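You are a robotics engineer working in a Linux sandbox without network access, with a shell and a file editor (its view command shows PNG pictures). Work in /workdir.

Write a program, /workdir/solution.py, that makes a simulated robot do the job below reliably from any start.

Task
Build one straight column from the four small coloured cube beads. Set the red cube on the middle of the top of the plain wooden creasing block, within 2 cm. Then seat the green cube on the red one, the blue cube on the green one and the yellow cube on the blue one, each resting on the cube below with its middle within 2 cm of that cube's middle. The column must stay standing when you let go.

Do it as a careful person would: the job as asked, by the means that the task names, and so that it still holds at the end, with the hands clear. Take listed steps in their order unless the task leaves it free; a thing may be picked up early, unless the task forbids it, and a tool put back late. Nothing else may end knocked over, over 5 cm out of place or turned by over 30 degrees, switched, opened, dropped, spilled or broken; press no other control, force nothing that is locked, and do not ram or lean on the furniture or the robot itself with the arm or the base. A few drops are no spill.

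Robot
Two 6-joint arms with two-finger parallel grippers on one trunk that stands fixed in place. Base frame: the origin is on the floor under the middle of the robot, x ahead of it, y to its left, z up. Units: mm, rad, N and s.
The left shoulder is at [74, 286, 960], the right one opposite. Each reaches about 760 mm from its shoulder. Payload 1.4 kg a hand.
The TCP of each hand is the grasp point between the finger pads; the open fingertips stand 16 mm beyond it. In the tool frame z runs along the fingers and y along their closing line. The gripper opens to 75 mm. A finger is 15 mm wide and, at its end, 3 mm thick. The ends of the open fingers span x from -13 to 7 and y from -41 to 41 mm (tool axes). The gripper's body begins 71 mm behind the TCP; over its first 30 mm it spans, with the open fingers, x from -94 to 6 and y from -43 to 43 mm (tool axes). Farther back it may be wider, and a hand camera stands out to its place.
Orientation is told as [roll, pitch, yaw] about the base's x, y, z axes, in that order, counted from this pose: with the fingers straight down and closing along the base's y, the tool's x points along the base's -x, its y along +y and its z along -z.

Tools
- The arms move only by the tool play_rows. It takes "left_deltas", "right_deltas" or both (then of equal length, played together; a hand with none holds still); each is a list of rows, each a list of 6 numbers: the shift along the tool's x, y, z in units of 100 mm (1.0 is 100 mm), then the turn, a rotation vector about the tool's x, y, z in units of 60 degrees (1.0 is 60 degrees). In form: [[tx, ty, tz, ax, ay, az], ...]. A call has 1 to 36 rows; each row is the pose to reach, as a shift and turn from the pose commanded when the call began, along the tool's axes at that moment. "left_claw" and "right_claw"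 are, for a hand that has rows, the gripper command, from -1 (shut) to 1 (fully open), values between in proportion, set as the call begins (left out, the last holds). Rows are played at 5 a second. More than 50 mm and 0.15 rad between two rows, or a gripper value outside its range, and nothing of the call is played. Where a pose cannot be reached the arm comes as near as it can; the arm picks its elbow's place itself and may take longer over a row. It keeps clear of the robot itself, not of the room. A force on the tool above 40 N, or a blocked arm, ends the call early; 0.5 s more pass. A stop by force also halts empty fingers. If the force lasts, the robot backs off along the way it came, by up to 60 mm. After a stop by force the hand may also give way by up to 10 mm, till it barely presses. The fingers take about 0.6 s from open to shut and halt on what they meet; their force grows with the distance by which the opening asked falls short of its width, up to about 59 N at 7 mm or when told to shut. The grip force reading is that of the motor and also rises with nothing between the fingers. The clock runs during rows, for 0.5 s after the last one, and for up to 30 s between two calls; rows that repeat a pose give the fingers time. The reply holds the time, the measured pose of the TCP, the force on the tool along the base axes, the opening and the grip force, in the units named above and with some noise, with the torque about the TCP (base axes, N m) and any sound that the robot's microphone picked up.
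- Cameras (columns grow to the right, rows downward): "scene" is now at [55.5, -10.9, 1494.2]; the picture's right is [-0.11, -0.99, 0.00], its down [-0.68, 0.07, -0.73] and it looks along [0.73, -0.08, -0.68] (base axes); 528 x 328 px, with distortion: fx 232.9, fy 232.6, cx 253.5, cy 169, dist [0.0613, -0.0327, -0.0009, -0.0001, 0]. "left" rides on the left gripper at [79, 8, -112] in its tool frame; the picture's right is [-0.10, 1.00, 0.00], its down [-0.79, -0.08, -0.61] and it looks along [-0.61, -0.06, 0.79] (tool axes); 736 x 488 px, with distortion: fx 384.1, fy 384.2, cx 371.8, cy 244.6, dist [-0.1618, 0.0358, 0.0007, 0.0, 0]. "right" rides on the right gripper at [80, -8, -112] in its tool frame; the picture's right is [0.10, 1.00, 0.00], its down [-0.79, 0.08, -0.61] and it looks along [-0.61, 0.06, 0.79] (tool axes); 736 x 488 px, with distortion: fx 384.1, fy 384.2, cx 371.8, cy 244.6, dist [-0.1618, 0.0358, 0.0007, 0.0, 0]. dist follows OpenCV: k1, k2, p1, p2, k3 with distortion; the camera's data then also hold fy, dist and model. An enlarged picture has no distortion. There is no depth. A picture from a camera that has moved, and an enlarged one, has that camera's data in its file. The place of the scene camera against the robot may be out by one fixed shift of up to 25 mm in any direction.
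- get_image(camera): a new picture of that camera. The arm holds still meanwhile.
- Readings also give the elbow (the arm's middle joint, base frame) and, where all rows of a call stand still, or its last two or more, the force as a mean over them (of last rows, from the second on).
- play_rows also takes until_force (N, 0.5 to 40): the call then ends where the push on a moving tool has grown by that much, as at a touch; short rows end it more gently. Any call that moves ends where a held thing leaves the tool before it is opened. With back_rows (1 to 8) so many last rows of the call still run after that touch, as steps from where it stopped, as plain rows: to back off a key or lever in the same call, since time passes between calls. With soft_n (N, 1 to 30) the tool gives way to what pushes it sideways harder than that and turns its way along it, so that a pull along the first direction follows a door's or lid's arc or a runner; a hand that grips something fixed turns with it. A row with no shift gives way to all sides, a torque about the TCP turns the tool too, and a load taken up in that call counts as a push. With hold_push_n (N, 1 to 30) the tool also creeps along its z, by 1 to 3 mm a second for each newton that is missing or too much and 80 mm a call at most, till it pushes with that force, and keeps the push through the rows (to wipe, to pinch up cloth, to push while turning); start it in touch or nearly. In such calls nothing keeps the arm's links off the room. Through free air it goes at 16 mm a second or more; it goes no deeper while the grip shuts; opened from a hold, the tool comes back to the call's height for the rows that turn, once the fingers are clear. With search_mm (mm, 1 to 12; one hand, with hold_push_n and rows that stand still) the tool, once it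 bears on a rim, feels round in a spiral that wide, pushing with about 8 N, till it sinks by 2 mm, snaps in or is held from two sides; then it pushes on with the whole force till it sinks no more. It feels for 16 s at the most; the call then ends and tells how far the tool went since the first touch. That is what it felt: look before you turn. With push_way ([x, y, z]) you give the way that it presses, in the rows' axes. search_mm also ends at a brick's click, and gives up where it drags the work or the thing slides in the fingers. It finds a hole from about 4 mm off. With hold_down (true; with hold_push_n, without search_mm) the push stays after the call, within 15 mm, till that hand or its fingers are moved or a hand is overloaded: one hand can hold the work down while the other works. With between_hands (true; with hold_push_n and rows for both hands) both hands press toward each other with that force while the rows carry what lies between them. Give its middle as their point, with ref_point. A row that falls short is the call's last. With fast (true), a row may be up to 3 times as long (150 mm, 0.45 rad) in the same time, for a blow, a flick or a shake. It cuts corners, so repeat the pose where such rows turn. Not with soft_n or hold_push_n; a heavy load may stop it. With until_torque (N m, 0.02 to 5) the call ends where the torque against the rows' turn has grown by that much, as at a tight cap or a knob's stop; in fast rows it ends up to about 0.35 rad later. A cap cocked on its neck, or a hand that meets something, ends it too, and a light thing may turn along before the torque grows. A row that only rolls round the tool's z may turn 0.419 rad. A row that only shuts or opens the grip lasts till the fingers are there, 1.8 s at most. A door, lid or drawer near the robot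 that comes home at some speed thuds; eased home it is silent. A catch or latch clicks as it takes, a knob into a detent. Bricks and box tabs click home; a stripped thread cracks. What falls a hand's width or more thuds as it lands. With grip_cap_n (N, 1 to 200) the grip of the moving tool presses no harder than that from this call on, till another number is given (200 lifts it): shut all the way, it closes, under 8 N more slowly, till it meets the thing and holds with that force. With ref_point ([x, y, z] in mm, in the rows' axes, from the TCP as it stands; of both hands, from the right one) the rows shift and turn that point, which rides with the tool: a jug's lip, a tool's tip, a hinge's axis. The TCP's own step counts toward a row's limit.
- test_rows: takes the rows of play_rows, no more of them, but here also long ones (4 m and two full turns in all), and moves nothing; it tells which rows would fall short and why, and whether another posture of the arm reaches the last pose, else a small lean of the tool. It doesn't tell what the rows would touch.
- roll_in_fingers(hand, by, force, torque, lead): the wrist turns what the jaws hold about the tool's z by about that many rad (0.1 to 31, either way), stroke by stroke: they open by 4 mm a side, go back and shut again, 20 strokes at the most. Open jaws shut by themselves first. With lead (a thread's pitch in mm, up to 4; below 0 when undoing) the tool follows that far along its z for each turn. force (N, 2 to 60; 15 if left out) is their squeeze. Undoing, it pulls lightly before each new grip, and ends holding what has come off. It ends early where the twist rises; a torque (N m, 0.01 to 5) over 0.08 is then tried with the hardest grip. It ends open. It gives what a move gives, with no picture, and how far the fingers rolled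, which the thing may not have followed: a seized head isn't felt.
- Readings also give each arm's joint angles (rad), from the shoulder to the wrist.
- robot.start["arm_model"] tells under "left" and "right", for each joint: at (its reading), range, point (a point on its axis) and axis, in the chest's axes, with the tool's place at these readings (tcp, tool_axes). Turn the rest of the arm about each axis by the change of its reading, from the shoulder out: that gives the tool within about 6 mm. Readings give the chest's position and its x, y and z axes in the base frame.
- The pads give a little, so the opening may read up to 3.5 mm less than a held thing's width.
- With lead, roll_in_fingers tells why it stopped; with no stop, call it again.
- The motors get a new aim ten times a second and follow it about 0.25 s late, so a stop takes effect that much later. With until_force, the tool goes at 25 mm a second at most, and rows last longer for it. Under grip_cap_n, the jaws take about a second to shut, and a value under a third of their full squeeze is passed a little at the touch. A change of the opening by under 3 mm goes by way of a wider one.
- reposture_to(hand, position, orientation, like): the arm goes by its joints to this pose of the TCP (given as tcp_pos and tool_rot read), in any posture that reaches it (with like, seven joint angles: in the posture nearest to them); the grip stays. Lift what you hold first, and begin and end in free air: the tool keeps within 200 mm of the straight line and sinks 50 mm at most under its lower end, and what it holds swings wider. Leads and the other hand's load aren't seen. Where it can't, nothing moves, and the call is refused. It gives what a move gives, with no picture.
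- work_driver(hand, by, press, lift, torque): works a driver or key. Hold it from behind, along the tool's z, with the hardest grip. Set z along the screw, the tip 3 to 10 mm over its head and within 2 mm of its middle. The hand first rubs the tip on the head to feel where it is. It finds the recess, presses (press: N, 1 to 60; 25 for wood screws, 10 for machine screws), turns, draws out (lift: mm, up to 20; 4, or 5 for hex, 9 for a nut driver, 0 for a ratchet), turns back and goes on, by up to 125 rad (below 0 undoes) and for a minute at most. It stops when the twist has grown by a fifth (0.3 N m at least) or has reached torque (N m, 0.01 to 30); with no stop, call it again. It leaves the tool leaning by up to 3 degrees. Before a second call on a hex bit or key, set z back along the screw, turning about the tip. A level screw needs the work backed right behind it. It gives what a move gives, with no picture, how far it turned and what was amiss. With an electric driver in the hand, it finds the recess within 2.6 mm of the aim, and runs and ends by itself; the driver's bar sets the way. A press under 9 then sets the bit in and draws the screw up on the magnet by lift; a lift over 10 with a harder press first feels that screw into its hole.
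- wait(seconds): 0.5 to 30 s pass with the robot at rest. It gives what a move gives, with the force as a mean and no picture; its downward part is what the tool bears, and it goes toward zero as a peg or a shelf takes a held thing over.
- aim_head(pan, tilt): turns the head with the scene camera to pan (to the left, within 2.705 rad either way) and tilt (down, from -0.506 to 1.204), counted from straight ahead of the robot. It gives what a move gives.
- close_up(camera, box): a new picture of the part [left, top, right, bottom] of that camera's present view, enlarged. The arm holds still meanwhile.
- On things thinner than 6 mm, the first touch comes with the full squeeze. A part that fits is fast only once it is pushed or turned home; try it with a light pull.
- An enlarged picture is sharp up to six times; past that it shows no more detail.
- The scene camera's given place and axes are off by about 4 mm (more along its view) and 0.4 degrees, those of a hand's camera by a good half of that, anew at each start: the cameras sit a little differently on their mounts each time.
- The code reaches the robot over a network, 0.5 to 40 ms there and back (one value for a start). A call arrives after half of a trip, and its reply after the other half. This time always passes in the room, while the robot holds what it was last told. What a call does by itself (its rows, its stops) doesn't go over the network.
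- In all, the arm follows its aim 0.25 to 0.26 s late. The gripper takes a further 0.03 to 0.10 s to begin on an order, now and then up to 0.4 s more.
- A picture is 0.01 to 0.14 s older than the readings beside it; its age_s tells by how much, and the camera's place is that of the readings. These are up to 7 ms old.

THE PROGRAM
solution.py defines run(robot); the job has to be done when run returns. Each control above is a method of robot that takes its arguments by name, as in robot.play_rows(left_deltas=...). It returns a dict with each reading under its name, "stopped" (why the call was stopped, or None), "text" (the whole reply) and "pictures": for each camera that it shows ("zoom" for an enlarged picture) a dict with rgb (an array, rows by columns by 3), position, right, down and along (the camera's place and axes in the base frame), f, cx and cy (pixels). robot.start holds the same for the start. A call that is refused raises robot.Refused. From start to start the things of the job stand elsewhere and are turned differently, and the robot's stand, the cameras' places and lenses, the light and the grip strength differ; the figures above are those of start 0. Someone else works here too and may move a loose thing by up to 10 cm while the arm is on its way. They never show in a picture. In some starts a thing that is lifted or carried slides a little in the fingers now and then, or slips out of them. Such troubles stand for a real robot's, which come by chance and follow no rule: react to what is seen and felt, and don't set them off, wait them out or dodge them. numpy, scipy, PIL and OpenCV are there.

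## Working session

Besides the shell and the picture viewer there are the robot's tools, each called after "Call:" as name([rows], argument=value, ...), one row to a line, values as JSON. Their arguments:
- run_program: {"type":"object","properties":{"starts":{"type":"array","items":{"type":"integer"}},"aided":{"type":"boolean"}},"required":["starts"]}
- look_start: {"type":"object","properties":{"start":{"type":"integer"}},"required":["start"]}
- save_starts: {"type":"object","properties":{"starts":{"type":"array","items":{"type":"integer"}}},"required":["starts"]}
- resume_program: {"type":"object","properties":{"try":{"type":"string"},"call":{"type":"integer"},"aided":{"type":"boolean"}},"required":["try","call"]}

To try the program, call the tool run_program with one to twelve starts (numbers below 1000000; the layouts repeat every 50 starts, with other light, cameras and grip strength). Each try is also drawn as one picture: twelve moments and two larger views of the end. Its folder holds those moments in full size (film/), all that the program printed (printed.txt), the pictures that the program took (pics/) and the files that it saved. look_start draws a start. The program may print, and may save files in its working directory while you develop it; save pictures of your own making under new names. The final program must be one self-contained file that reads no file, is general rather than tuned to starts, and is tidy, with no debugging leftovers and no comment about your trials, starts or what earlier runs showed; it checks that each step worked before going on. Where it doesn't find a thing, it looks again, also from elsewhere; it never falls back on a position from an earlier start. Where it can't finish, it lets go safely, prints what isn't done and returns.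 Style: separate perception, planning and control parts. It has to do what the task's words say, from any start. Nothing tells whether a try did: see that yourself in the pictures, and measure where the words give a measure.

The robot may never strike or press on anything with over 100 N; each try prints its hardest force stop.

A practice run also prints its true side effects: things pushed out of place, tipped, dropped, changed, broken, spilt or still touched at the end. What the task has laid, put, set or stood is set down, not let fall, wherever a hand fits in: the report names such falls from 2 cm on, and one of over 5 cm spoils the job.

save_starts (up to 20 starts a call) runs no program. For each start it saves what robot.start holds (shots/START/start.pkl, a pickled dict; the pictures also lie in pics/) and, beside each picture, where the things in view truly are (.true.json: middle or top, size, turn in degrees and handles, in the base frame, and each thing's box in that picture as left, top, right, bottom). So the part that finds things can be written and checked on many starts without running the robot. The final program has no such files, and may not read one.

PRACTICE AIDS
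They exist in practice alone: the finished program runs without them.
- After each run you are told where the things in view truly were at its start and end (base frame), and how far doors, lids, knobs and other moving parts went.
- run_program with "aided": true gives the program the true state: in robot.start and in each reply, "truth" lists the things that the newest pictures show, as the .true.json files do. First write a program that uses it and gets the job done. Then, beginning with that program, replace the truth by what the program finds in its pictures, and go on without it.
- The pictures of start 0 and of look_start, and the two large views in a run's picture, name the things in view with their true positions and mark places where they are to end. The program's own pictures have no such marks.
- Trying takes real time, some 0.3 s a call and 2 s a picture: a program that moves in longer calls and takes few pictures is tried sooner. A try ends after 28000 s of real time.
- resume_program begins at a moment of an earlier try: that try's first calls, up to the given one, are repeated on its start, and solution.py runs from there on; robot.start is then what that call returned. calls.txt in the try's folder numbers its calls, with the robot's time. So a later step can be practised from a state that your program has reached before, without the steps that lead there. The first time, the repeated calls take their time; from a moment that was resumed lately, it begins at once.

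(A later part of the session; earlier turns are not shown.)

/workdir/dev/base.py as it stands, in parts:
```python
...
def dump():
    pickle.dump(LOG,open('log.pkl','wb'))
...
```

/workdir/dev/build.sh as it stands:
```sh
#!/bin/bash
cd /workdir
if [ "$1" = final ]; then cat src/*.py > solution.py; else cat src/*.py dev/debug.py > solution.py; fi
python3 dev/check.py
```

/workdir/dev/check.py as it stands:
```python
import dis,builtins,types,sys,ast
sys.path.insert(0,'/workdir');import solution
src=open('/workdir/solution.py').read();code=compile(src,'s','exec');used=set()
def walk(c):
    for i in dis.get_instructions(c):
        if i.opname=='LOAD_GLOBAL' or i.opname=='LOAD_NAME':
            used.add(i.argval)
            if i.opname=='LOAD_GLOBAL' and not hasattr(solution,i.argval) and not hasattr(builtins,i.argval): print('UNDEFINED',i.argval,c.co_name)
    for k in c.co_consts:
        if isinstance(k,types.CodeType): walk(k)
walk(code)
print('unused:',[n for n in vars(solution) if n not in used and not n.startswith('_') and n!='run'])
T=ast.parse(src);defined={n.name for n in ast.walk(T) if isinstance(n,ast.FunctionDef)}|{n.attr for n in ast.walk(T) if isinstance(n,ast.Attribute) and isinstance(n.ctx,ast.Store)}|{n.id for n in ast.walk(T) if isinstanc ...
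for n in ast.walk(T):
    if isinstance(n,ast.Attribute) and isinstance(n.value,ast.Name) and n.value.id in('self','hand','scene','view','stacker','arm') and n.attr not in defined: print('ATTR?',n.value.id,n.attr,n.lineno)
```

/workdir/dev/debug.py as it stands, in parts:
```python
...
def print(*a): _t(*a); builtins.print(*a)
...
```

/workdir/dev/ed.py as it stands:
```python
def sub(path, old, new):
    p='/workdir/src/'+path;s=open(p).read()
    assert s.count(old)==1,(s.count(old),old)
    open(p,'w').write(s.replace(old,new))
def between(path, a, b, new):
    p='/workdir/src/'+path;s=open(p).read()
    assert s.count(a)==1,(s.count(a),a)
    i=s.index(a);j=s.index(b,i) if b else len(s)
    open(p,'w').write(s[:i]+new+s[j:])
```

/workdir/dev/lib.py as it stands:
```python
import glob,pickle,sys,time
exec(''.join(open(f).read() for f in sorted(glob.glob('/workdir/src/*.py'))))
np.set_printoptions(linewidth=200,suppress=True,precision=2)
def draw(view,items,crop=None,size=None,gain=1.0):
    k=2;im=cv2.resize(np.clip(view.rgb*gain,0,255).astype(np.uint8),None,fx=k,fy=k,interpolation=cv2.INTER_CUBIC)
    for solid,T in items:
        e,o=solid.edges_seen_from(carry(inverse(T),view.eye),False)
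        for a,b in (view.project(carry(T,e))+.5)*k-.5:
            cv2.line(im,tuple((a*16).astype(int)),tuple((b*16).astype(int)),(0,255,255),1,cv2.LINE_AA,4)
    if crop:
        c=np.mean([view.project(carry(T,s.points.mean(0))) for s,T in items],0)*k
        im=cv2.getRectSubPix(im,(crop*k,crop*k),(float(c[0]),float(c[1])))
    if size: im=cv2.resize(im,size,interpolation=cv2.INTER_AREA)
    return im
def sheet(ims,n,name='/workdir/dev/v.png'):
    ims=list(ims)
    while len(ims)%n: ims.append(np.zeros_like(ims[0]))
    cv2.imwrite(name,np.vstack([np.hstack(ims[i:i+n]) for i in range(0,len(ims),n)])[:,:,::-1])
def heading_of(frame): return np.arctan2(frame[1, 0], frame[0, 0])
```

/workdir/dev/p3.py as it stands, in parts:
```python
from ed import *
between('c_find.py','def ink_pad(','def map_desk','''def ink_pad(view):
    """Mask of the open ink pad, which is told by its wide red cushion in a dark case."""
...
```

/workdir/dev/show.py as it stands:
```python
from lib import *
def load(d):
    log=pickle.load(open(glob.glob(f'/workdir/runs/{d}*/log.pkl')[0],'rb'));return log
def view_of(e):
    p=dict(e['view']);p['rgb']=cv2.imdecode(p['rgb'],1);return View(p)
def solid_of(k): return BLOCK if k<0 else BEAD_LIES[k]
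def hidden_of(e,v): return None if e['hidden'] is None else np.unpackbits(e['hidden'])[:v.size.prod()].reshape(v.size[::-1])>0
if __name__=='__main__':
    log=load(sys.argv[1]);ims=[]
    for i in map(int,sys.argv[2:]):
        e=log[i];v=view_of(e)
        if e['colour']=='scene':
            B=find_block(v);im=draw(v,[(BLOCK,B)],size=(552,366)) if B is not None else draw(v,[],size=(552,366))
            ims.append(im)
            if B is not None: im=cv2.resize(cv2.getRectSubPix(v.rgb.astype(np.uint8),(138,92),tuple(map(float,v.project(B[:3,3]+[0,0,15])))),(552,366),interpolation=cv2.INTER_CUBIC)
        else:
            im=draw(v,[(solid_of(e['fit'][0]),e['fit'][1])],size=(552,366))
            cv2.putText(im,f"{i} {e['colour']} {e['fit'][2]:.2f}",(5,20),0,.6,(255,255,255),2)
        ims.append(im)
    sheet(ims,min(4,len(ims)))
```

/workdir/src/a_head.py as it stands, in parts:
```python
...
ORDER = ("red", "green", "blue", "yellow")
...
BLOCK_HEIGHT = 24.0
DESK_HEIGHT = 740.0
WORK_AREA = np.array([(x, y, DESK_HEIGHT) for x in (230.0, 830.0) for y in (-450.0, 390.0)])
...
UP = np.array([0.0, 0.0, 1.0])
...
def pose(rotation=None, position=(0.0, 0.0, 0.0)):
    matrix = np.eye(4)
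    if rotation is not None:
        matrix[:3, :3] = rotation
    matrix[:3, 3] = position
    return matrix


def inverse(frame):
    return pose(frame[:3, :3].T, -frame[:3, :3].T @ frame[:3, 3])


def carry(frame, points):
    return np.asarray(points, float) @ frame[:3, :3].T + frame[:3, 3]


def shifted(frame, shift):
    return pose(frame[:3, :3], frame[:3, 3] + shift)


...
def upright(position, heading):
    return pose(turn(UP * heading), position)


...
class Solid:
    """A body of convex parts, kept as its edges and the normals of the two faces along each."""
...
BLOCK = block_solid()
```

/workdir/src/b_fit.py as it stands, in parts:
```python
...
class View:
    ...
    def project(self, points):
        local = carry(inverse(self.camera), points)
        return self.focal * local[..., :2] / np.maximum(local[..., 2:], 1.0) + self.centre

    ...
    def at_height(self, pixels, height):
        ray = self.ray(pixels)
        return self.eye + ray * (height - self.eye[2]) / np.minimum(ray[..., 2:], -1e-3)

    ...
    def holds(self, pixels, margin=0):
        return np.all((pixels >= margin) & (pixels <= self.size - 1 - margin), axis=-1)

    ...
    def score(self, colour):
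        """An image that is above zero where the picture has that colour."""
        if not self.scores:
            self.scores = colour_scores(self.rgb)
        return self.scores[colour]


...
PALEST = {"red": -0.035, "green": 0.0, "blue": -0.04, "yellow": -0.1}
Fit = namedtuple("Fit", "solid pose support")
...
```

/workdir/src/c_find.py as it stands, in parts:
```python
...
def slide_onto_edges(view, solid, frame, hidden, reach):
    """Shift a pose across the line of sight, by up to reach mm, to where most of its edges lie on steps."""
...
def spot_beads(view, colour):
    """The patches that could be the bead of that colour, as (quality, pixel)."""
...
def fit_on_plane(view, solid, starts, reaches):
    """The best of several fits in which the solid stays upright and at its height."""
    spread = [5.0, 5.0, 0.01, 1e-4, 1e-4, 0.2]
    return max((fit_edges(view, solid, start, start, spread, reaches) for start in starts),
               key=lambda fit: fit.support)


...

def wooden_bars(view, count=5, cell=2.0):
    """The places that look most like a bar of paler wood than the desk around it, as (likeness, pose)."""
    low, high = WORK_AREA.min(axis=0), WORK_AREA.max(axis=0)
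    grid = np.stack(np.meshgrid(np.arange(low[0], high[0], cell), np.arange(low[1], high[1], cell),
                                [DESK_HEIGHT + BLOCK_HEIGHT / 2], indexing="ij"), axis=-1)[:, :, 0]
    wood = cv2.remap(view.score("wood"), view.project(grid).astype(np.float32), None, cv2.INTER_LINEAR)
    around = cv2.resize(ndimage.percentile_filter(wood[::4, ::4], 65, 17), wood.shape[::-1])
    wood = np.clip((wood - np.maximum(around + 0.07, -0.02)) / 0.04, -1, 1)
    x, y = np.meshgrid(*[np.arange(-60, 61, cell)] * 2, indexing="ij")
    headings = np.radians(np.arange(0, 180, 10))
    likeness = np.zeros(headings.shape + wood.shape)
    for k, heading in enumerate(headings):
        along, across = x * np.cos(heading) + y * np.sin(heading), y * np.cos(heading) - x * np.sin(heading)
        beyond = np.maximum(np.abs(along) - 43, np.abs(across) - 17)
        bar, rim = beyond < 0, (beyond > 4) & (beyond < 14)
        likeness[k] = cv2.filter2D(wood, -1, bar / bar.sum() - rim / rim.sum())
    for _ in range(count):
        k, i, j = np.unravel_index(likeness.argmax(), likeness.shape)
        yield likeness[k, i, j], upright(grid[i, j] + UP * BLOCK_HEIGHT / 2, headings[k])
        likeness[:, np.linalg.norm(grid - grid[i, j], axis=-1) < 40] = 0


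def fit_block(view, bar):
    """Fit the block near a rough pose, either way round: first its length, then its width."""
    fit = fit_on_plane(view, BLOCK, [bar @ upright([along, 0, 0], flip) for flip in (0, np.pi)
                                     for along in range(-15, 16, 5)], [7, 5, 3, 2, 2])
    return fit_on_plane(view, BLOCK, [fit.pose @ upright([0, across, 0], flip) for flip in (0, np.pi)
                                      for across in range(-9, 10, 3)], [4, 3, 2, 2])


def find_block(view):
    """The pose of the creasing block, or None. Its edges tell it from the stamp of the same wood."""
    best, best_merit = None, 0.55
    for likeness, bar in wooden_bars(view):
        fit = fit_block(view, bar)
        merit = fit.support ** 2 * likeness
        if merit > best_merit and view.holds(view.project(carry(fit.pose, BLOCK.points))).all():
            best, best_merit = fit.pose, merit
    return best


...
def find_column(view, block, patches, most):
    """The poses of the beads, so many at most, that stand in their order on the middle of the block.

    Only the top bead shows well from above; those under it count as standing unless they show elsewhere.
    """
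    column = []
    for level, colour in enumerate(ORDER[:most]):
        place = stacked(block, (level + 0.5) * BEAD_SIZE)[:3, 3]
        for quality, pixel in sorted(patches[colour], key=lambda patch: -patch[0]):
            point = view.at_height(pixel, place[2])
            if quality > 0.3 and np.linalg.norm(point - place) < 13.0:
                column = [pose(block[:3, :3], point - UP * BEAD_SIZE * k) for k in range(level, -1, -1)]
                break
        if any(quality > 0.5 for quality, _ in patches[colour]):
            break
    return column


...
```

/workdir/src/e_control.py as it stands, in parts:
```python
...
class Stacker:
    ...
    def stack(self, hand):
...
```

```bash
cd /workdir; cat /tmp/t37.out | sed 's/np.float[0-9]*//g'; python3 dev/sum.py 034_start84; grep -n "SURVEY\|^call" runs/034_start84/trace.txt | cut -c1-200; cd dev; rm -f v.png; cat > t30.py <<'EOF'
from show import *
log=load('034_start84');ims=[]
for i,e in enumerate(log):
    if e['colour']!='scene': continue
    v=view_of(e);B=find_block(v)
    P={c:spot_beads(v,c) for c in ORDER}
    print(i,e['built'],None if B is None else B[:3,3],{c:[(round(float(q),2),v.at_height(p,746).round()[:2].tolist()) for q,p in P[c] if q>0.1] for c in ORDER})
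    c=tuple(map(float,v.project(np.array([535,41,785.]))))
    cr=lambda a: cv2.resize(cv2.getRectSubPix(a,(90,90),c),(360,360),interpolation=cv2.INTER_NEAREST)
    ims.append([cr(v.rgb.astype(np.uint8))]+[cr(np.dstack([np.clip(128+v.score(k)*600,0,255).astype(np.uint8)]*2+[((v.score(k)>PALEST[k])*255).astype(np.uint8)])) for k in ('green','blue')]+[cr(np.dstack([(((v.score("desk") > -0.15) | (v.score("wood") > 0)) & (v.score("dark") < 0.05)).astype(np.uint8)*255]*3))])
sheet(ims[3],4)
EOF
python3 t30.py
```

```text
[0.04 0.6  3.46 8.6 ]
top off [1.81 3.71 6.   6.63]
top quality [(0.61, ('033_start66', 149, 4)), (0.62, ('033_start67', 119, 4)), (0.62, ('033_start77', 121, 4)), (0.63, ('030_start122', 131, 3)), (0.63, ('033_start87', 122, 4)), (0.63, ('030_start100', 115, 4)), (0.64, ('018_start76', 191, 4)), (0.64, ('017_start7', 62, 2))]
next quality [(0.0, ('020_start76', 221, 2)), (0.0, ('020_start76', 360, 1)), (0.0, ('020_start76', 361, 1)), (0.0, ('020_start76', 362, 1)), (0.0, ('020_start76', 363, 1)), (0.0, ('020_start76', 364, 1)), (0.0, ('020_start76', 365, 1)), (0.0, ('020_start76', 366, 1)), (0.0, ('020_start76', 367, 1)), (0.0, ('020_start76', 368, 1))]
under quality [(0.27, ('032_start72', 128, 2)), (0.27, ('020_start80', 88, 3)), (0.27, ('025_start80', 77, 3)), (0.27, ('025_start80', 116, 4)), (0.28, ('026_start72', 155, 4)), (0.28, ('025_start80', 190, 4)), (0.28, ('033_start84', 80, 2)), (0.28, ('014_start33', 83, 2)), (0.29, ('032_start72', 166, 3)), (0.35, ('030_start133', 71, 2))]
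== 034_start84
   red r c0.9 r562 l35 sw-2 sk-0 off[-4, -10, -1] | pick 6 [-1.5 0.5 -0.5] g11.2 | seat 6 [ 0.2 -1.2 0.5]->[ 1. -0.4 0.4] 
   green r c1.1 r506 l36 sw31 sk0 off[-6, -5, -2] | pick 6 [-0.1 -0.3 1.4] g11.2 | seat 5 [-0.7 0.9 0.2]->[-1.1 0.2 0.1] 
   blue l c1.1 r594 l33 sw12 sk-0 off[-11, -24, 14] | pick 5 [ 0.5 1.9 -1.8] g11.8 | seat 6 [-0.4 0.2 0.4]->[ 0.5 -0.5 0. ] | !Setback: the red bead is not to be seen. | !Setback: the red bead is not to be seen. | !Setback: the red bead is not to be seen. | !Not done: the column lacks red, green, blue, yellow 
4:call 4 t 8.7
5:SURVEY#0 block [534.9  41.3] -24 column 0 [] loose {'red': [397.0, 163.0, 746.0], 'green': [540.0, -118.0, 746.0], 'blue': [415.0, -161.0, 746.0], 'yellow': [419.0, -102.0, 746.0]}
76:call 68 t 77.6
77:SURVEY#28 block [535.   41.3] -24 column 1 [array([537.1,  42.1])] loose {'green': [540.0, -118.0, 746.0], 'blue': [415.0, -161.0, 746.0], 'yellow': [419.0, -102.0, 746.0]}
143:call 128 t 140.5
144:SURVEY#54 block [535.1  41.3] -24 column 2 [array([536.9,  41.8])] loose {'blue': [415.0, -161.0, 746.0], 'yellow': [419.0, -102.0, 746.0]}
212:call 190 t 210.3
226:call 216 t 252.9
240:call 242 t 295.1
0 0 [535.18  41.2  764.  ] {'red': [(1.0, [396.0, 163.0]), (0.16, [322.0, 351.0])], 'green': [(0.2, [842.0, -144.0]), (0.71, [541.0, -118.0])], 'blue': [(0.76, [416.0, -162.0])], 'yellow': [(0.76, [421.0, -103.0])]}
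28 1 [535.11  41.48 764.  ] {'red': [(0.78, [554.0, 44.0]), (0.19, [322.0, 352.0])], 'green': [(0.18, [839.0, -143.0]), (0.69, [541.0, -118.0])], 'blue': [(0.76, [416.0, -162.0])], 'yellow': [(0.75, [421.0, -103.0])]}
54 2 [535.08  41.42 764.  ] {'red': [(0.22, [322.0, 353.0])], 'green': [(0.14, [841.0, -145.0]), (0.82, [563.0, 44.0])], 'blue': [(0.75, [416.0, -162.0])], 'yellow': [(0.74, [421.0, -102.0])]}
81 3 [524.22  46.09 764.  ] {'red': [(0.21, [321.0, 353.0])], 'green': [(0.14, [842.0, -146.0]), (0.18, [558.0, 44.0])], 'blue': [(0.77, [573.0, 44.0])], 'yellow': [(0.73, [421.0, -103.0])]}
82 3 [524.32  46.07 764.  ] {'red': [], 'green': [(0.14, [842.0, -145.0]), (0.17, [558.0, 44.0])], 'blue': [(0.78, [573.0, 44.0])], 'yellow': [(0.76, [421.0, -103.0])]}
83 3 [525.54  48.16 764.  ] {'red': [(0.28, [321.0, 356.0])], 'green': [(0.17, [558.0, 44.0])], 'blue': [(0.78, [573.0, 44.0])], 'yellow': [(0.74, [421.0, -103.0])]}
```

View /workdir/dev/v.png

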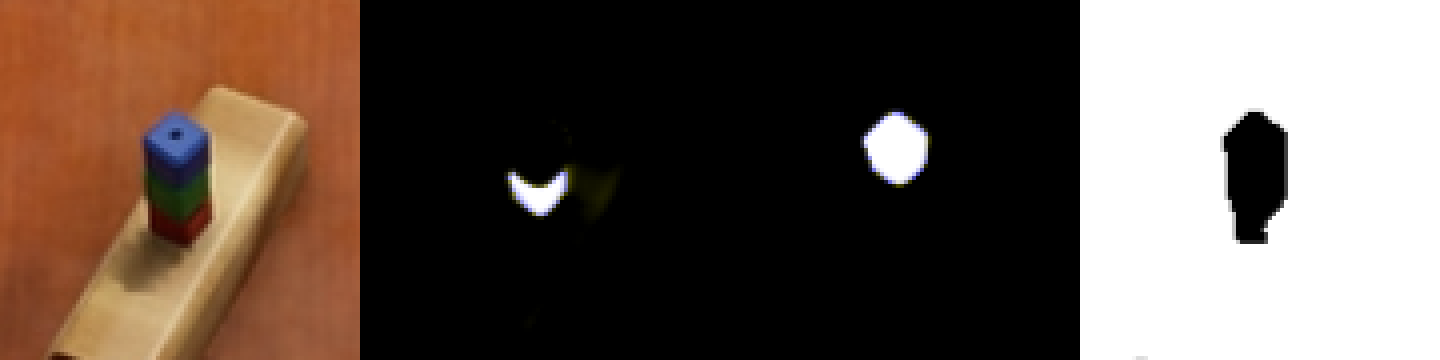

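```bash
cd /workdir/dev; cat > t38.py <<'EOF'
from show import *
log=load('034_start84');T=find_block(view_of(log[0]))
for i in (0,28,54,81,82,83):
    v=view_of(log[i])
    print(i,[(round(float(l),2),carry(inverse(T),b[:3,3])[:2].round().tolist(),round(fit_block(v,b).support,2)) for l,b in wooden_bars(v) if np.linalg.norm((b-T)[:3,3])<60],'at truth',round(fit_block(v,T).support,2))
EOF
python3 t38.py; cat > /tmp/e.py <<'EOF'
import sys; sys.path.insert(0,'/workdir/dev')
from ed import *
between('c_find.py','def wooden_bars(view','    x, y = np.meshgrid(*[np.arange(-60','''def wooden_bars(view, count=5, cell=2.0):
    """The places that look most like a bar of paler wood than the desk around it, as (likeness, pose).

    What has a bead's colour counts neither for nor against, since it may cover wood.
    """
    low, high = WORK_AREA.min(axis=0), WORK_AREA.max(axis=0)
    grid = np.stack(np.meshgrid(np.arange(low[0], high[0], cell), np.arange(low[1], high[1], cell),
                                [DESK_HEIGHT + BLOCK_HEIGHT / 2], indexing="ij"), axis=-1)[:, :, 0]
    pixels = view.project(grid).astype(np.float32)
    wood, *beads = (cv2.remap(view.score(name), pixels, None, cv2.INTER_LINEAR) for name in ("wood", *ORDER))
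    around = cv2.resize(ndimage.percentile_filter(wood[::4, ::4], 65, 17), wood.shape[::-1])
    wood = np.clip((wood - np.maximum(around + 0.07, -0.02)) / 0.04, -1, 1) * (np.max(beads, axis=0) <= 0)
''')
between('c_find.py','def fit_block(view, bar):','def find_block(view):','''def fit_block(view, bar):
    """Fit the block near a rough pose, either way round: along its length, across it, and along it again."""
    lengthwise = [(along, 0, 0) for along in range(-25, 26, 5)]
    crosswise = [(0, across, 0) for across in range(-9, 10, 3)]
    fit = Fit(BLOCK, bar, 0.0)
    for shifts, reaches in ((lengthwise, [7, 5, 3, 2, 2]), (crosswise, [4, 3, 2, 2]), (lengthwise, [4, 3, 2])):
        starts = [fit.pose @ upright(shift, flip) for shift in shifts for flip in (0, np.pi)]
        fit = fit_on_plane(view, BLOCK, starts, reaches)
    return fit


''')
sub('c_find.py','np.linalg.norm(point - place) < 13.0','np.linalg.norm(point - place) < 18.0')
EOF
python3 /tmp/e.py; echo; python3 t38.py
```

```text
0 [(1.38, [5.0, 1.0], 0.8), (0.84, [-36.0, -2.0], 0.69)] at truth 0.8
28 [(1.33, [5.0, 1.0], 0.79), (0.87, [-36.0, -2.0], 0.68), (0.82, [45.0, 8.0], 0.5)] at truth 0.79
54 [(1.32, [5.0, 1.0], 0.76), (0.85, [-36.0, -2.0], 0.6)] at truth 0.77
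81 [(1.3, [5.0, 1.0], 0.67), (0.87, [-36.0, -2.0], 0.59)] at truth 0.75
82 [(1.29, [5.0, 1.0], 0.66), (0.86, [-36.0, -2.0], 0.59)] at truth 0.66
83 [(1.31, [5.0, 1.0], 0.66), (0.87, [-36.0, -2.0], 0.6)] at truth 0.75

0 [(1.38, [5.0, 1.0], 0.8), (0.84, [-36.0, -2.0], 0.8), (0.75, [46.0, 6.0], 0.66)] at truth 0.79
28 [(1.39, [5.0, 1.0], 0.78), (0.84, [-36.0, -2.0], 0.78), (0.79, [46.0, 6.0], 0.58)] at truth 0.79
54 [(1.43, [7.0, 2.0], 0.78), (0.84, [-34.0, -1.0], 0.78), (0.76, [48.0, 7.0], 0.55)] at truth 0.78
81 [(1.43, [5.0, 1.0], 0.75), (0.83, [-36.0, -2.0], 0.75), (0.8, [45.0, 8.0], 0.62)] at truth 0.77
82 [(1.43, [7.0, 2.0], 0.65), (0.86, [-34.0, -1.0], 0.75), (0.81, [48.0, 7.0], 0.62)] at truth 0.76
83 [(1.44, [7.0, 2.0], 0.66), (0.86, [-34.0, -1.0], 0.66), (0.79, [48.0, 7.0], 0.62)] at truth 0.75
```

```bash
cd /workdir/dev; rm -f v.png; cat > t39.py <<'EOF'
from show import *
log=load('034_start84');T=find_block(view_of(log[0]));ims=[]
v=view_of(log[83]);l,bar=next(wooden_bars(v));print('bar',carry(inverse(T),bar[:3,3]),np.degrees(heading_of(bar)),np.degrees(heading_of(T)))
for P in (fit_block(v,bar).pose,fit_block(v,T).pose):
    print(carry(inverse(T),P[:3,3]),np.degrees(heading_of(P)));ims.append(draw(v,[(BLOCK,P)],crop=120,size=(480,480)))
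ims.append(draw(v,[(Solid(BLOCK.points*1e-3),shifted(T,-12*UP))],crop=120,size=(480,480)))
for flip in (0,np.pi):
  for along in range(-25,26,5):
    s=bar@upright([along,0,0],flip);f=fit_on_plane(v,BLOCK,[s],[7,5,3,2,2])
    print(round(flip),along,round(f.support,2),carry(inverse(T),f.pose[:3,3])[:2].round(),np.degrees(heading_of(f.pose)).round())
sheet(ims,3)
EOF
python3 t39.py
```

```text
bar [ 6.59  1.68 -0.  ] 160.0 -24.472026347855525
[-11.75   1.41  -0.  ] -21.700438690203224
[-0.51  0.1   0.  ] -24.02386665929694
0 -25 0.49 [38.  6.] 154.0
0 -20 0.48 [28.  7.] 155.0
0 -15 0.43 [23.  5.] 159.0
0 -10 0.52 [13.  4.] 160.0
0 -5 0.48 [13.  5.] 161.0
0 0 0.57 [-0.  4.] 159.0
0 5 0.57 [-1.  4.] 159.0
0 10 0.54 [-1.  4.] 159.0
0 15 0.52 [-2.  4.] 160.0
0 20 0.58 [-12.   3.] 159.0
0 25 0.5 [-13.   4.] 161.0
3 -25 0.55 [35.  6.] -18.0
3 -20 0.52 [28.  5.] -18.0
3 -15 0.54 [23.  4.] -19.0
3 -10 0.57 [13.  4.] -20.0
3 -5 0.58 [13.  4.] -20.0
3 0 0.64 [-0.  2.] -21.0
3 5 0.63 [-1.  2.] -21.0
3 10 0.64 [-1.  2.] -21.0
3 15 0.63 [-1.  2.] -20.0
3 20 0.65 [-12.   1.] -22.0
3 25 0.57 [-14.   1.] -21.0
```

View /workdir/dev/v.png

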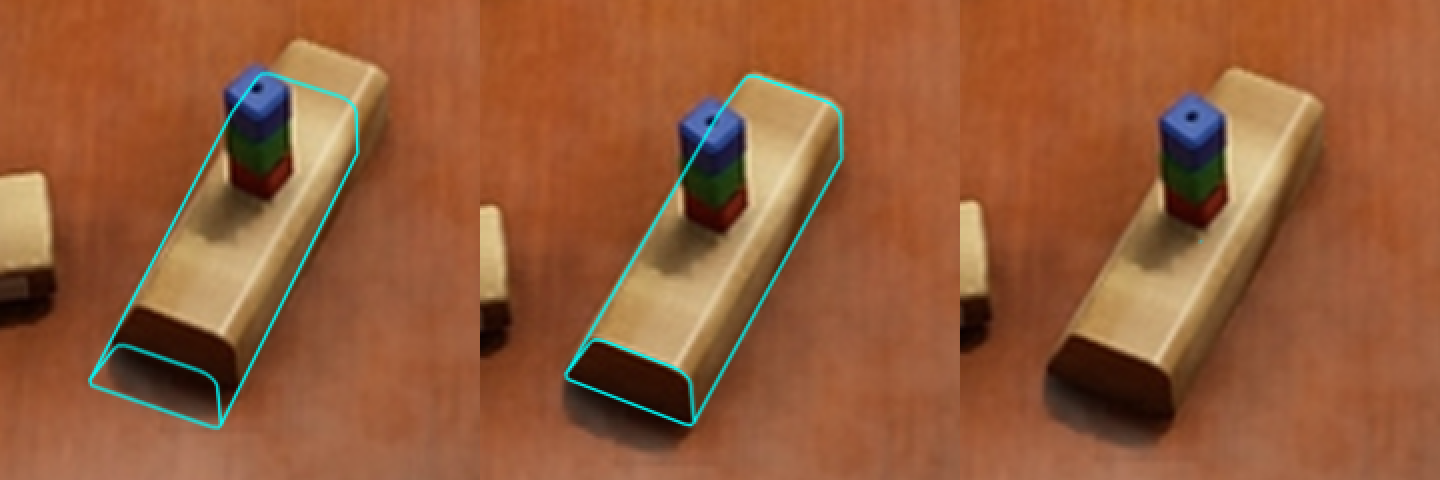

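```bash
cd /workdir/dev; cat > /tmp/e.py <<'EOF'
import sys; sys.path.insert(0,'/workdir/dev')
from ed import *
between('c_find.py','def fit_block(view, bar):','def find_block(view):','''def fit_block(view, bar):
    """Fit the block near a rough pose, either way round."""
    starts = []
    for swivel in np.radians(np.r_[-9:10:3, 171:190:3]):
        slid = slide_onto_edges(view, BLOCK, bar @ upright([0, 0, 0], swivel), None, 20.0)
        starts.append(pose(slid[:3, :3], view.at_height(view.project(slid[:3, 3]), bar[2, 3])))
    return fit_on_plane(view, BLOCK, starts, [3, 2, 2])


''')
EOF
python3 /tmp/e.py; python3 t38.py; cat > t40.py <<'EOF'
from show import *
import os
from multiprocessing import Pool
def job(d):
    log=pickle.load(open(d+'/log.pkl','rb'));out=[]
    for j,q in enumerate(log):
        if q['colour']!='scene': continue
        v=view_of(q);t0=time.process_time()
        C=sorted([(f.support**2*l,f.support,l,f.pose) for l,b in wooden_bars(v) for f in [fit_block(v,b)] if v.holds(v.project(carry(f.pose,BLOCK.points))).all()],key=lambda c:-c[0])
        t=time.process_time()-t0;B=C[0][3]
        other=max([c[0] for c in C if np.linalg.norm((c[3]-B)[:3,3])>60],default=0)
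        P={c:spot_beads(v,c) for c in ORDER};col=find_column(v,B,P,q.get('built',4))
        out.append(dict(run=os.path.basename(d),j=j,built=q.get('built'),merit=C[0][0],sup=C[0][1],B=B,other=other,t=t,n=len(col),off=np.linalg.norm((col[-1]-B)[:2,3]) if col else 0))
        if len(out)>=7: break
    return out
if __name__=='__main__':
    ds=[d for d in sorted(glob.glob('/workdir/runs/0*')) if os.path.exists(d+'/log.pkl') and int(os.path.basename(d)[:3])>=12]
    with Pool(2) as p: RR=p.map(job,ds,chunksize=1)
    pickle.dump(RR,open('/tmp/o40.pkl','wb'));R=sum(RR,[]);print(len(R))
    for k in ('merit','sup','other','t','off'): print(k,np.percentile([r[k] for r in R],[0,1,10,50,90,99,100]))
    print('ratio',[(round(r['merit']/max(r['other'],.01),2),r['run'],r['j']) for r in sorted(R,key=lambda r:r['merit']/max(r['other'],.01))[:5]])
    for rs in RR:
        if not rs: continue
        P=np.array([r['B'][:2,3] for r in rs]);dev=np.linalg.norm(P-np.median(P,axis=0),axis=1)
        if dev.max()>3 or any(r['built'] is not None and r['n']!=r['built'] for r in rs): print(rs[0]['run'],dev.round(),[(r['built'],r['n']) for r in rs])
EOF
time python3 t40.py | sed 's/np.float[0-9]*//g'
```

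```text
0 [(1.38, [5.0, 1.0], 0.8), (0.84, [-35.0, -2.0], 0.72), (0.75, [46.0, 6.0], 0.51)] at truth 0.8
28 [(1.39, [5.0, 1.0], 0.78), (0.84, [-35.0, -2.0], 0.71), (0.79, [46.0, 6.0], 0.58)] at truth 0.77
54 [(1.43, [7.0, 2.0], 0.78), (0.84, [-34.0, -1.0], 0.68), (0.76, [48.0, 7.0], 0.55)] at truth 0.75
81 [(1.43, [5.0, 1.0], 0.75), (0.83, [-35.0, -2.0], 0.66), (0.8, [46.0, 8.0], 0.62)] at truth 0.75
82 [(1.43, [7.0, 2.0], 0.76), (0.86, [-34.0, -1.0], 0.66), (0.81, [48.0, 7.0], 0.61)] at truth 0.75
83 [(1.44, [7.0, 2.0], 0.77), (0.86, [-34.0, -1.0], 0.66), (0.79, [48.0, 7.0], 0.62)] at truth 0.76
389
merit [0.66 0.83 1.   1.24 1.46 1.67 1.72]
sup [0.64 0.72 0.8  0.86 0.92 0.94 0.96]
other [0.22 0.23 0.26 0.36 0.43 0.49 0.5 ]
t [1.6  1.62 1.71 2.25 2.79 3.04 3.15]
off [0.   0.   0.   1.44 3.41 5.89 6.66]
ratio [((2.09), '034_start84', 81), ((2.2), '034_start84', 28), ((2.27), '034_start84', 54), ((2.28), '034_start84', 0), ((2.32), '018_start55', 145)]
018_start76 [0. 0. 0. 0. 0. 0. 0.] [(0, 0), (1, 1), (2, 2), (3, 3), (3, 2), (3, 3), (4, 4)]
020_start76 [0. 0. 0. 0. 0. 0. 0.] [(0, 0), (1, 1), (2, 2), (3, 3), (4, 4), (3, 0), (0, 0)]
020_start80 [0. 0. 0. 0. 0. 0. 0.] [(0, 0), (1, 1), (2, 2), (3, 3), (4, 4), (3, 0), (0, 0)]
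026_start64 [0. 0. 0. 0. 0. 0.] [(0, 0), (1, 1), (2, 1), (2, 2), (3, 3), (4, 4)]
031_start172 [3. 3. 0. 0. 0.] [(0, 0), (1, 1), (2, 2), (3, 3), (4, 4)]
real	7m59.295s
user	15m14.237s
sys	0m6.796s
```

```bash
cd /workdir; dev/build.sh; awk 'length>110 {print FILENAME": "FNR": "length}' src/*.py; python3 - <<'EOF'
import pickle
R=pickle.load(open('/tmp/scenes.pkl','rb'));O=pickle.load(open('/tmp/o37.pkl','rb'))
nq=[(round(float(o[4][o[3]]),2),R[o[0]][:3]) for o in O if o[3]<4 and o[4] and not R[o[0]][0].startswith('020')]
print(sorted(nq)[:12])
EOF
```

```text
unused: ['time']
[(0.0, ('025_start80', 210, 3)), (0.0, ('025_start80', 211, 2)), (0.0, ('025_start80', 212, 2)), (0.0, ('030_start122', 51, 1)), (0.02, ('018_start76', 203, 3)), (0.03, ('018_start76', 212, 3)), (0.07, ('030_start122', 131, 3)), (0.09, ('018_start76', 194, 3)), (0.09, ('018_start76', 206, 3)), (0.09, ('018_start76', 267, 3)), (0.11, ('018_start76', 209, 3)), (0.12, ('018_start76', 197, 3))]
```

Call:
run_program(starts=[84,134,126,129,130,136,138,107])

```text
start 84: the program ran to its end; ended at 288 s after 295 calls; force stops 0; side effects: none; picture: runs/035_start84/film.png
truly, at the start (base frame, mm): bead middle [393.0, 150.0, 746.0], turned -130.0 degrees; creasing block middle [530.0, 33.0, 752.0], turned 155.0 degrees; bead middle [532.0, -127.0, 746.0], turned 139.0 degrees; bead middle [409.0, -169.0, 746.0], turned -44.0 degrees; bead middle [414.0, -111.0, 746.0], turned 133.0 degrees; rubber stamp middle [520.0, 110.0, 777.0], turned -82.0 degrees; ink pad middle [654.0, 140.0, 746.0], turned -90.0 degrees; black pen middle [668.0, 304.0, 745.0], turned -158.0 degrees; pen cap middle [646.0, 359.0, 745.0], turned -158.0 degrees; ink pad lid middle [729.0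, 140.0, 743.0], turned to 178.0 degrees (shut 0.0, open 178.0); paste tub middle [720.0, 20.0, 755.0], turned -90.0 degrees; tape roll middle [679.0, 390.0, 783.0], turned -20.0 degrees; top desk pedestal drawer middle [478.0, 50.0, 522.0], slid to 0.0 (shut 0.0, open 325.0); tape dispenser middle [682.0, 388.0, 768.0], turned -20.0 degrees; used-up tape core middle [755.0, 230.0, 749.0], turned -90.0 degrees; eraser middle [663.0, 437.0, 749.0], turned -34.0 degrees
truly, at the end (base frame, mm): bead middle [530.0, 31.0, 770.0], turned -123.0 degrees; creasing block middle [530.0, 33.0, 752.0], turned 155.0 degrees; bead middle [530.0, 30.0, 782.0], turned 139.0 degrees; bead middle [528.0, 30.0, 794.0], turned -41.0 degrees; bead middle [530.0, 31.0, 806.0], turned 138.0 degrees; folded note middle [421.0, 630.0, 744.0]; colored pencil middle [679.0, 473.0, 827.0], turned -91.0 degrees; colored pencil middle [679.0, 481.0, 826.0], turned -90.0 degrees; pencil middle [679.0, 489.0, 827.0], turned -89.0 degrees; pencil pot middle [661.0, 481.0, 788.0], turned -90.0 degrees; pen cap middle [646.0, 359.0, 745.0], turned -158.0 degrees; tape spool middle [683.0, 389.0, 784.0], turned -20.0 degrees; tape roll middle [679.0, 390.0, 783.0], turned -20.0 degrees; rubber stamp middle [520.0, 110.0, 777.0], turned -82.0 degrees; eraser middle [663.0, 437.0, 749.0], turned -34.0 degrees; tape dispenser middle [682.0, 388.0, 768.0], turned -20.0 degrees
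truly, parts that move: ink pad lid turns from 0 (shut) to 178 (open) degrees: 178 at the start, 178 to 178 on the way, 178 at the end; top desk pedestal drawer slides from 0 (shut) to 325 (open) mm: 0 at the start, 0 to 0 on the way, 0 at the end; middle desk pedestal drawer slides from 0 (shut) to 325 (open) mm: 0 at the start, 0 to 0 on the way, 0 at the end
The column of four beads stands on the block.

start 134: the program ran to its end; ended at 332 s after 348 calls; force stops 0; side effects: none; picture: runs/035_start134/film.png
truly, at the start (base frame, mm): bead middle [393.0, 150.0, 746.0], turned -130.0 degrees; creasing block middle [530.0, 33.0, 752.0], turned 155.0 degrees; bead middle [532.0, -127.0, 746.0], turned 139.0 degrees; bead middle [409.0, -169.0, 746.0], turned -44.0 degrees; bead middle [414.0, -111.0, 746.0], turned 133.0 degrees; rubber stamp middle [520.0, 110.0, 777.0], turned -82.0 degrees; ink pad middle [654.0, 140.0, 746.0], turned -90.0 degrees
truly, at the end (base frame, mm): bead middle [531.0, 30.0, 770.0], turned -131.0 degrees; creasing block middle [530.0, 33.0, 752.0], turned 155.0 degrees; bead middle [531.0, 30.0, 782.0], turned 139.0 degrees; bead middle [530.0, 30.0, 794.0], turned -49.0 degrees; bead middle [530.0, 32.0, 806.0], turned 131.0 degrees; folded note middle [421.0, 630.0, 744.0]; colored pencil middle [679.0, 473.0, 827.0], turned -91.0 degrees; colored pencil middle [679.0, 481.0, 826.0], turned -90.0 degrees; pencil middle [679.0, 489.0, 827.0], turned -89.0 degrees; pencil pot middle [661.0, 481.0, 788.0], turned -90.0 degrees; pen cap middle [646.0, 359.0, 745.0], turned -158.0 degrees; tape spool middle [683.0, 389.0, 784.0], turned -20.0 degrees; tape roll middle [679.0, 390.0, 783.0],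 turned -20.0 degrees; rubber stamp middle [520.0, 110.0, 777.0], turned -82.0 degrees; eraser middle [663.0, 437.0, 749.0], turned -34.0 degrees; tape dispenser middle [682.0, 388.0, 768.0], turned -20.0 degrees
truly, parts that move: ink pad lid turns from 0 (shut) to 178 (open) degrees: 178 at the start, 178 to 178 on the way, 178 at the end; top desk pedestal drawer slides from 0 (shut) to 325 (open) mm: 0 at the start, 0 to 0 on the way, 0 at the end; middle desk pedestal drawer slides from 0 (shut) to 325 (open) mm: 0 at the start, 0 to 0 on the way, 0 at the end
The column of four beads stands on the block.

start 126: the program ran to its end; ended at 310 s after 313 calls; force stops 0; side effects: none; picture: runs/035_start126/film.png
truly, at the start (base frame, mm): bead middle [394.0, 250.0, 746.0], turned 71.0 degrees; creasing block middle [469.0, 67.0, 752.0], turned 12.0 degrees; bead middle [616.0, 15.0, 746.0], turned -11.0 degrees; bead middle [344.0, -18.0, 746.0], turned 8.0 degrees; bead middle [435.0, -9.0, 746.0], turned 171.0 degrees; rubber stamp middle [520.0, 225.0, 777.0], turned -82.0 degrees; ink pad middle [654.0, 140.0, 746.0], turned -90.0 degrees; black pen middle [668.0, 304.0, 745.0], turned -158.0 degrees; ink pad lid middle [729.0, 140.0, 743.0], turned to 178.0 degrees (shut 0.0, open 178.0); tape roll middle [679.0, 390.0, 783.0], turned -20.0 degrees; paste tub middle [720.0, 20.0, 755.0], turned -90.0 degrees; tape dispenser middle [682.0, 388.0, 768.0], turned -20.0 degrees
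truly, at the end (base frame, mm): bead middle [469.0, 69.0, 770.0], turned 95.0 degrees; creasing block middle [469.0, 67.0, 752.0], turned 12.0 degrees; bead middle [466.0, 68.0, 782.0], turned -77.0 degrees; bead middle [468.0, 69.0, 794.0], turned 28.0 degrees; bead middle [467.0, 68.0, 806.0], turned 128.0 degrees; rubber stamp middle [520.0, 225.0, 777.0], turned -82.0 degrees; folded note middle [421.0, 630.0, 744.0]; colored pencil middle [679.0, 473.0, 827.0], turned -91.0 degrees; colored pencil middle [679.0, 481.0, 826.0], turned -90.0 degrees; pencil middle [679.0, 489.0, 827.0], turned -89.0 degrees; pencil pot middle [661.0, 481.0, 788.0], turned -90.0 degrees; pen cap middle [646.0, 359.0, 745.0], turned -158.0 degrees; tape spool middle [683.0, 389.0, 784.0], turned -20.0 degrees; tape roll middle [679.0, 390.0, 783.0], turned -20.0 degrees; eraser middle [663.0, 437.0, 749.0], turned -34.0 degrees; tape dispenser middle [682.0, 388.0, 768.0], turned -20.0 degrees
truly, parts that move: ink pad lid turns from 0 (shut) to 178 (open) degrees: 178 at the start, 178 to 178 on the way, 178 at the end; top desk pedestal drawer slides from 0 (shut) to 325 (open) mm: 0 at the start, 0 to 0 on the way, 0 at the end
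The column of four beads stands on the block.

start 129: the program ran to its end; ended at 276 s after 274 calls; force stops 0; side effects: none; picture: runs/035_start129/film.png
truly, at the start (base frame, mm): bead middle [474.0, 122.0, 746.0], turned 58.0 degrees; creasing block middle [430.0, 48.0, 752.0], turned -45.0 degrees; bead middle [506.0, 136.0, 746.0], turned 176.0 degrees; bead middle [475.0, -157.0, 746.0], turned 112.0 degrees; rubber stamp middle [570.0, 170.0, 777.0], turned -82.0 degrees; pen cap middle [696.0, 259.0, 745.0], turned -158.0 degrees; black pen middle [718.0, 204.0, 745.0], turned -158.0 degrees; tape roll middle [729.0, 290.0, 783.0], turned -20.0 degrees; ink pad middle [704.0, 40.0, 746.0], turned -90.0 degrees; folded note middle [471.0, 530.0, 744.0]; tape dispenser middle [732.0, 288.0, 768.0], turned -20.0 degrees; eraser middle [713.0, 337.0, 749.0], turned -34.0 degrees; colored pencil middle [729.0, 373.0, 827.0], turned -91.0 degrees; pencil pot middle [711.0, 381.0, 788.0], turned -90.0 degrees; colored pencil middle [729.0, 381.0, 826.0], turned -90.0 degrees; pencil middle [729.0, 389.0, 827.0], turned -89.0 degrees
truly, at the end (base frame, mm): bead middle [433.0, 50.0, 770.0], turned 46.0 degrees; creasing block middle [430.0, 48.0, 752.0], turned -45.0 degrees; bead middle [433.0, 50.0, 782.0], turned 136.0 degrees; bead middle [433.0, 51.0, 794.0], turned 136.0 degrees; bead middle [433.0, 51.0, 806.0], turned 46.0 degrees; folded note middle [471.0, 530.0, 744.0]; rubber stamp middle [570.0, 170.0, 777.0], turned -82.0 degrees; pencil middle [729.0, 389.0, 827.0], turned -89.0 degrees; colored pencil middle [729.0, 373.0, 827.0], turned -91.0 degrees; colored pencil middle [729.0, 381.0, 826.0], turned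 -90.0 degrees; pencil pot middle [711.0, 381.0, 788.0], turned -90.0 degrees
truly, parts that move: ink pad lid turns from 0 (shut) to 178 (open) degrees: 178 at the start, 178 to 178 on the way, 178 at the end; top desk pedestal drawer slides from 0 (shut) to 325 (open) mm: 0 at the start, 0 to 0 on the way, 0 at the end; middle desk pedestal drawer slides from 0 (shut) to 325 (open) mm: 0 at the start, 0 to 0 on the way, 0 at the end
The column of four beads stands on the block.

start 130: the program ran to its end; ended at 286 s after 304 calls; force stops 0; side effects: none; picture: runs/035_start130/film.png
truly, at the start (base frame, mm): bead middle [472.0, -33.0, 746.0], turned -175.0 degrees; creasing block middle [332.0, -86.0, 752.0], turned -149.0 degrees; bead middle [512.0, -86.0, 746.0], turned 152.0 degrees; bead middle [273.0, -283.0, 746.0], turned -41.0 degrees; bead middle [547.0, -261.0, 746.0], turned -17.0 degrees; folded note middle [371.0, 580.0, 744.0]; colored pencil middle [629.0, 423.0, 827.0], turned -91.0 degrees; colored pencil middle [629.0, 431.0, 826.0], turned -90.0 degrees; pencil middle [629.0, 439.0, 827.0], turned -89.0 degrees; pencil pot middle [611.0, 431.0, 788.0], turned -90.0 degrees; eraser middle [613.0, 387.0, 749.0], turned -34.0 degrees; tape spool middle [633.0, 339.0, 784.0], turned -20.0 degrees; tape roll middle [629.0, 340.0, 783.0], turned -20.0 degrees; pen cap middle [596.0, 309.0, 745.0], turned -158.0 degrees; tape dispenser middle [632.0, 338.0, 768.0], turned -20.0 degrees; black pen middle [618.0, 254.0, 745.0], turned -158.0 degrees
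truly, at the end (base frame, mm): bead middle [335.0, -90.0, 770.0], turned 122.0 degrees; creasing block middle [332.0, -86.0, 752.0], turned -149.0 degrees; bead middle [334.0, -89.0, 782.0], turned 122.0 degrees; bead middle [335.0, -89.0, 794.0], turned -36.0 degrees; bead middle [334.0, -90.0, 806.0], turned 46.0 degrees; folded note middle [371.0, 580.0, 744.0]; colored pencil middle [629.0, 423.0, 827.0], turned -91.0 degrees; colored pencil middle [629.0, 431.0, 826.0], turned -90.0 degrees; pencil middle [629.0, 439.0, 827.0], turned -89.0 degrees; pencil pot middle [611.0, 431.0, 788.0], turned -90.0 degrees; tape spool middle [633.0, 339.0, 784.0], turned -20.0 degrees; tape roll middle [629.0, 340.0, 783.0], turned -20.0 degrees; eraser middle [613.0, 387.0, 749.0], turned -34.0 degrees; pen cap middle [596.0, 309.0, 745.0], turned -158.0 degrees; tape dispenser middle [632.0, 338.0, 768.0], turned -20.0 degrees; black pen middle [618.0, 254.0, 745.0], turned -158.0 degrees
truly, parts that move: ink pad lid turns from 0 (shut) to 178 (open) degrees: 178 at the start, 178 to 178 on the way, 178 at the end; top desk pedestal drawer slides from 0 (shut) to 325 (open) mm: 0 at the start, 0 to 0 on the way, 0 at the end
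The column of four beads stands on the block.

start 136: the program ran to its end; ended at 349 s after 337 calls; force stops 0; side effects: none; picture: runs/035_start136/film.png
truly, at the start (base frame, mm): bead middle [336.0, 48.0, 746.0], turned 87.0 degrees; creasing block middle [354.0, 185.0, 752.0], turned -163.0 degrees; bead middle [539.0, 4.0, 746.0], turned -42.0 degrees; bead middle [347.0, -180.0, 746.0], turned 168.0 degrees; bead middle [493.0, 59.0, 746.0], turned 13.0 degrees; rubber stamp middle [470.0, 196.0, 777.0], turned -82.0 degrees; ink pad middle [604.0, 90.0, 746.0], turned -90.0 degrees; black pen middle [618.0, 254.0, 745.0], turned -158.0 degrees; pen cap middle [596.0, 309.0, 745.0], turned -158.0 degrees; tape spool middle [633.0, 339.0, 784.0], turned -20.0 degrees; tape roll middle [629.0, 340.0, 783.0], turned -20.0 degrees; ink pad lid middle [679.0, 90.0, 743.0], turned to 178.0 degrees (shut 0.0, open 178.0); tape dispenser middle [632.0, 338.0, 768.0], turned -20.0 degrees; used-up tape core middle [705.0, 180.0, 749.0], turned -90.0 degrees; eraser middle [613.0, 387.0, 749.0], turned -34.0 degrees; paste tub middle [670.0, -30.0, 755.0], turned -90.0 degrees
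truly, at the end (base frame, mm): bead middle [356.0, 180.0, 770.0], turned 100.0 degrees; creasing block middle [354.0, 185.0, 752.0], turned -163.0 degrees; bead middle [356.0, 180.0, 782.0], turned 3.0 degrees; bead middle [356.0, 180.0, 794.0], turned -96.0 degrees; bead middle [357.0, 181.0, 806.0], turned -5.0 degrees; folded note middle [371.0, 580.0, 744.0]; rubber stamp middle [470.0, 196.0, 777.0], turned -82.0 degrees; colored pencil middle [629.0, 423.0, 827.0], turned -91.0 degrees; colored pencil middle [629.0, 431.0, 826.0], turned -90.0 degrees; pencil middle [629.0, 439.0, 827.0], turned -89.0 degrees; pencil pot middle [611.0, 431.0, 788.0], turned -90.0 degrees; tape spool middle [633.0, 339.0, 784.0], turned -20.0 degrees; tape roll middle [629.0, 340.0, 783.0], turned -20.0 degrees; eraser middle [613.0, 387.0, 749.0], turned -34.0 degrees; pen cap middle [596.0, 309.0, 745.0], turned -158.0 degrees; tape dispenser middle [632.0, 338.0, 768.0], turned -20.0 degrees
truly, parts that move: ink pad lid turns from 0 (shut) to 178 (open) degrees: 178 at the start, 178 to 178 on the way, 178 at the end; top desk pedestal drawer slides from 0 (shut) to 325 (open) mm: 0 at the start, 0 to 0 on the way, 0 at the end; middle desk pedestal drawer slides from 0 (shut) to 325 (open) mm: 0 at the start, 0 to 0 on the way, 0 at the end
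Setback: the green bead was held badly, so it was put back.
The column of four beads stands on the block.

start 138: the program ran to its end; ended at 279 s after 278 calls; force stops 0; side effects: none; picture: runs/035_start138/film.png
truly, at the start (base frame, mm): bead middle [392.0, 133.0, 746.0], turned -112.0 degrees; creasing block middle [510.0, -43.0, 752.0], turned -138.0 degrees; bead middle [519.0, 47.0, 746.0], turned 104.0 degrees; bead middle [482.0, -121.0, 746.0], turned -20.0 degrees; bead middle [658.0, -206.0, 746.0], turned 61.0 degrees; rubber stamp middle [570.0, 68.0, 777.0], turned -82.0 degrees
truly, at the end (base frame, mm): bead middle [513.0, -46.0, 770.0], turned -138.0 degrees; creasing block middle [510.0, -43.0, 752.0], turned -138.0 degrees; bead middle [512.0, -45.0, 782.0], turned 131.0 degrees; bead middle [513.0, -45.0, 794.0], turned -49.0 degrees; bead middle [513.0, -45.0, 806.0], turned 131.0 degrees; folded note middle [471.0, 630.0, 744.0]; colored pencil middle [729.0, 473.0, 827.0], turned -91.0 degrees; colored pencil middle [729.0, 481.0, 826.0], turned -90.0 degrees; pencil middle [729.0, 489.0, 827.0], turned -89.0 degrees; pencil pot middle [711.0, 481.0, 788.0], turned -90.0 degrees; pen cap middle [696.0, 359.0, 745.0], turned -158.0 degrees
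truly, parts that move: top desk pedestal drawer slides from 0 (shut) to 325 (open) mm: 0 at the start, 0 to 0 on the way, 0 at the end; ink pad lid turns from 0 (shut) to 178 (open) degrees: 178 at the start, 178 to 178 on the way, 178 at the end; middle desk pedestal drawer slides from 0 (shut) to 325 (open) mm: 0 at the start, 0 to 0 on the way, 0 at the end
The column of four beads stands on the block.

start 107: the program ran to its end; ended at 291 s after 297 calls; force stops 0; side effects: none; picture: runs/035_start107/film.png
truly, at the start (base frame, mm): bead middle [431.0, -6.0, 746.0], turned -139.0 degrees; creasing block middle [422.0, -162.0, 752.0], turned -108.0 degrees; bead middle [545.0, -107.0, 746.0], turned -116.0 degrees; bead middle [527.0, -231.0, 746.0], turned 40.0 degrees; bead middle [646.0, -15.0, 746.0], turned -121.0 degrees; rubber stamp middle [570.0, 50.0, 777.0], turned -82.0 degrees
truly, at the end (base frame, mm): bead middle [426.0, -164.0, 770.0], turned 169.0 degrees; creasing block middle [422.0, -162.0, 752.0], turned -108.0 degrees; bead middle [426.0, -164.0, 782.0], turned 177.0 degrees; bead middle [426.0, -163.0, 794.0], turned 4.0 degrees; bead middle [425.0, -165.0, 806.0], turned -169.0 degrees; folded note middle [471.0, 630.0, 744.0]; colored pencil middle [729.0, 473.0, 827.0], turned -91.0 degrees; colored pencil middle [729.0, 481.0, 826.0], turned -90.0 degrees; pencil middle [729.0, 489.0, 827.0], turned -89.0 degrees; pencil pot middle [711.0, 481.0, 788.0], turned -90.0 degrees; pen cap middle [696.0, 359.0, 745.0], turned -158.0 degrees
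truly, parts that move: top desk pedestal drawer slides from 0 (shut) to 325 (open) mm: 0 at the start, 0 to 0 on the way, 0 at the end; ink pad lid turns from 0 (shut) to 178 (open) degrees: 178 at the start, 178 to 178 on the way, 178 at the end; middle desk pedestal drawer slides from 0 (shut) to 325 (open) mm: 0 at the start, 0 to 0 on the way, 0 at the end
The column of four beads stands on the block.
```

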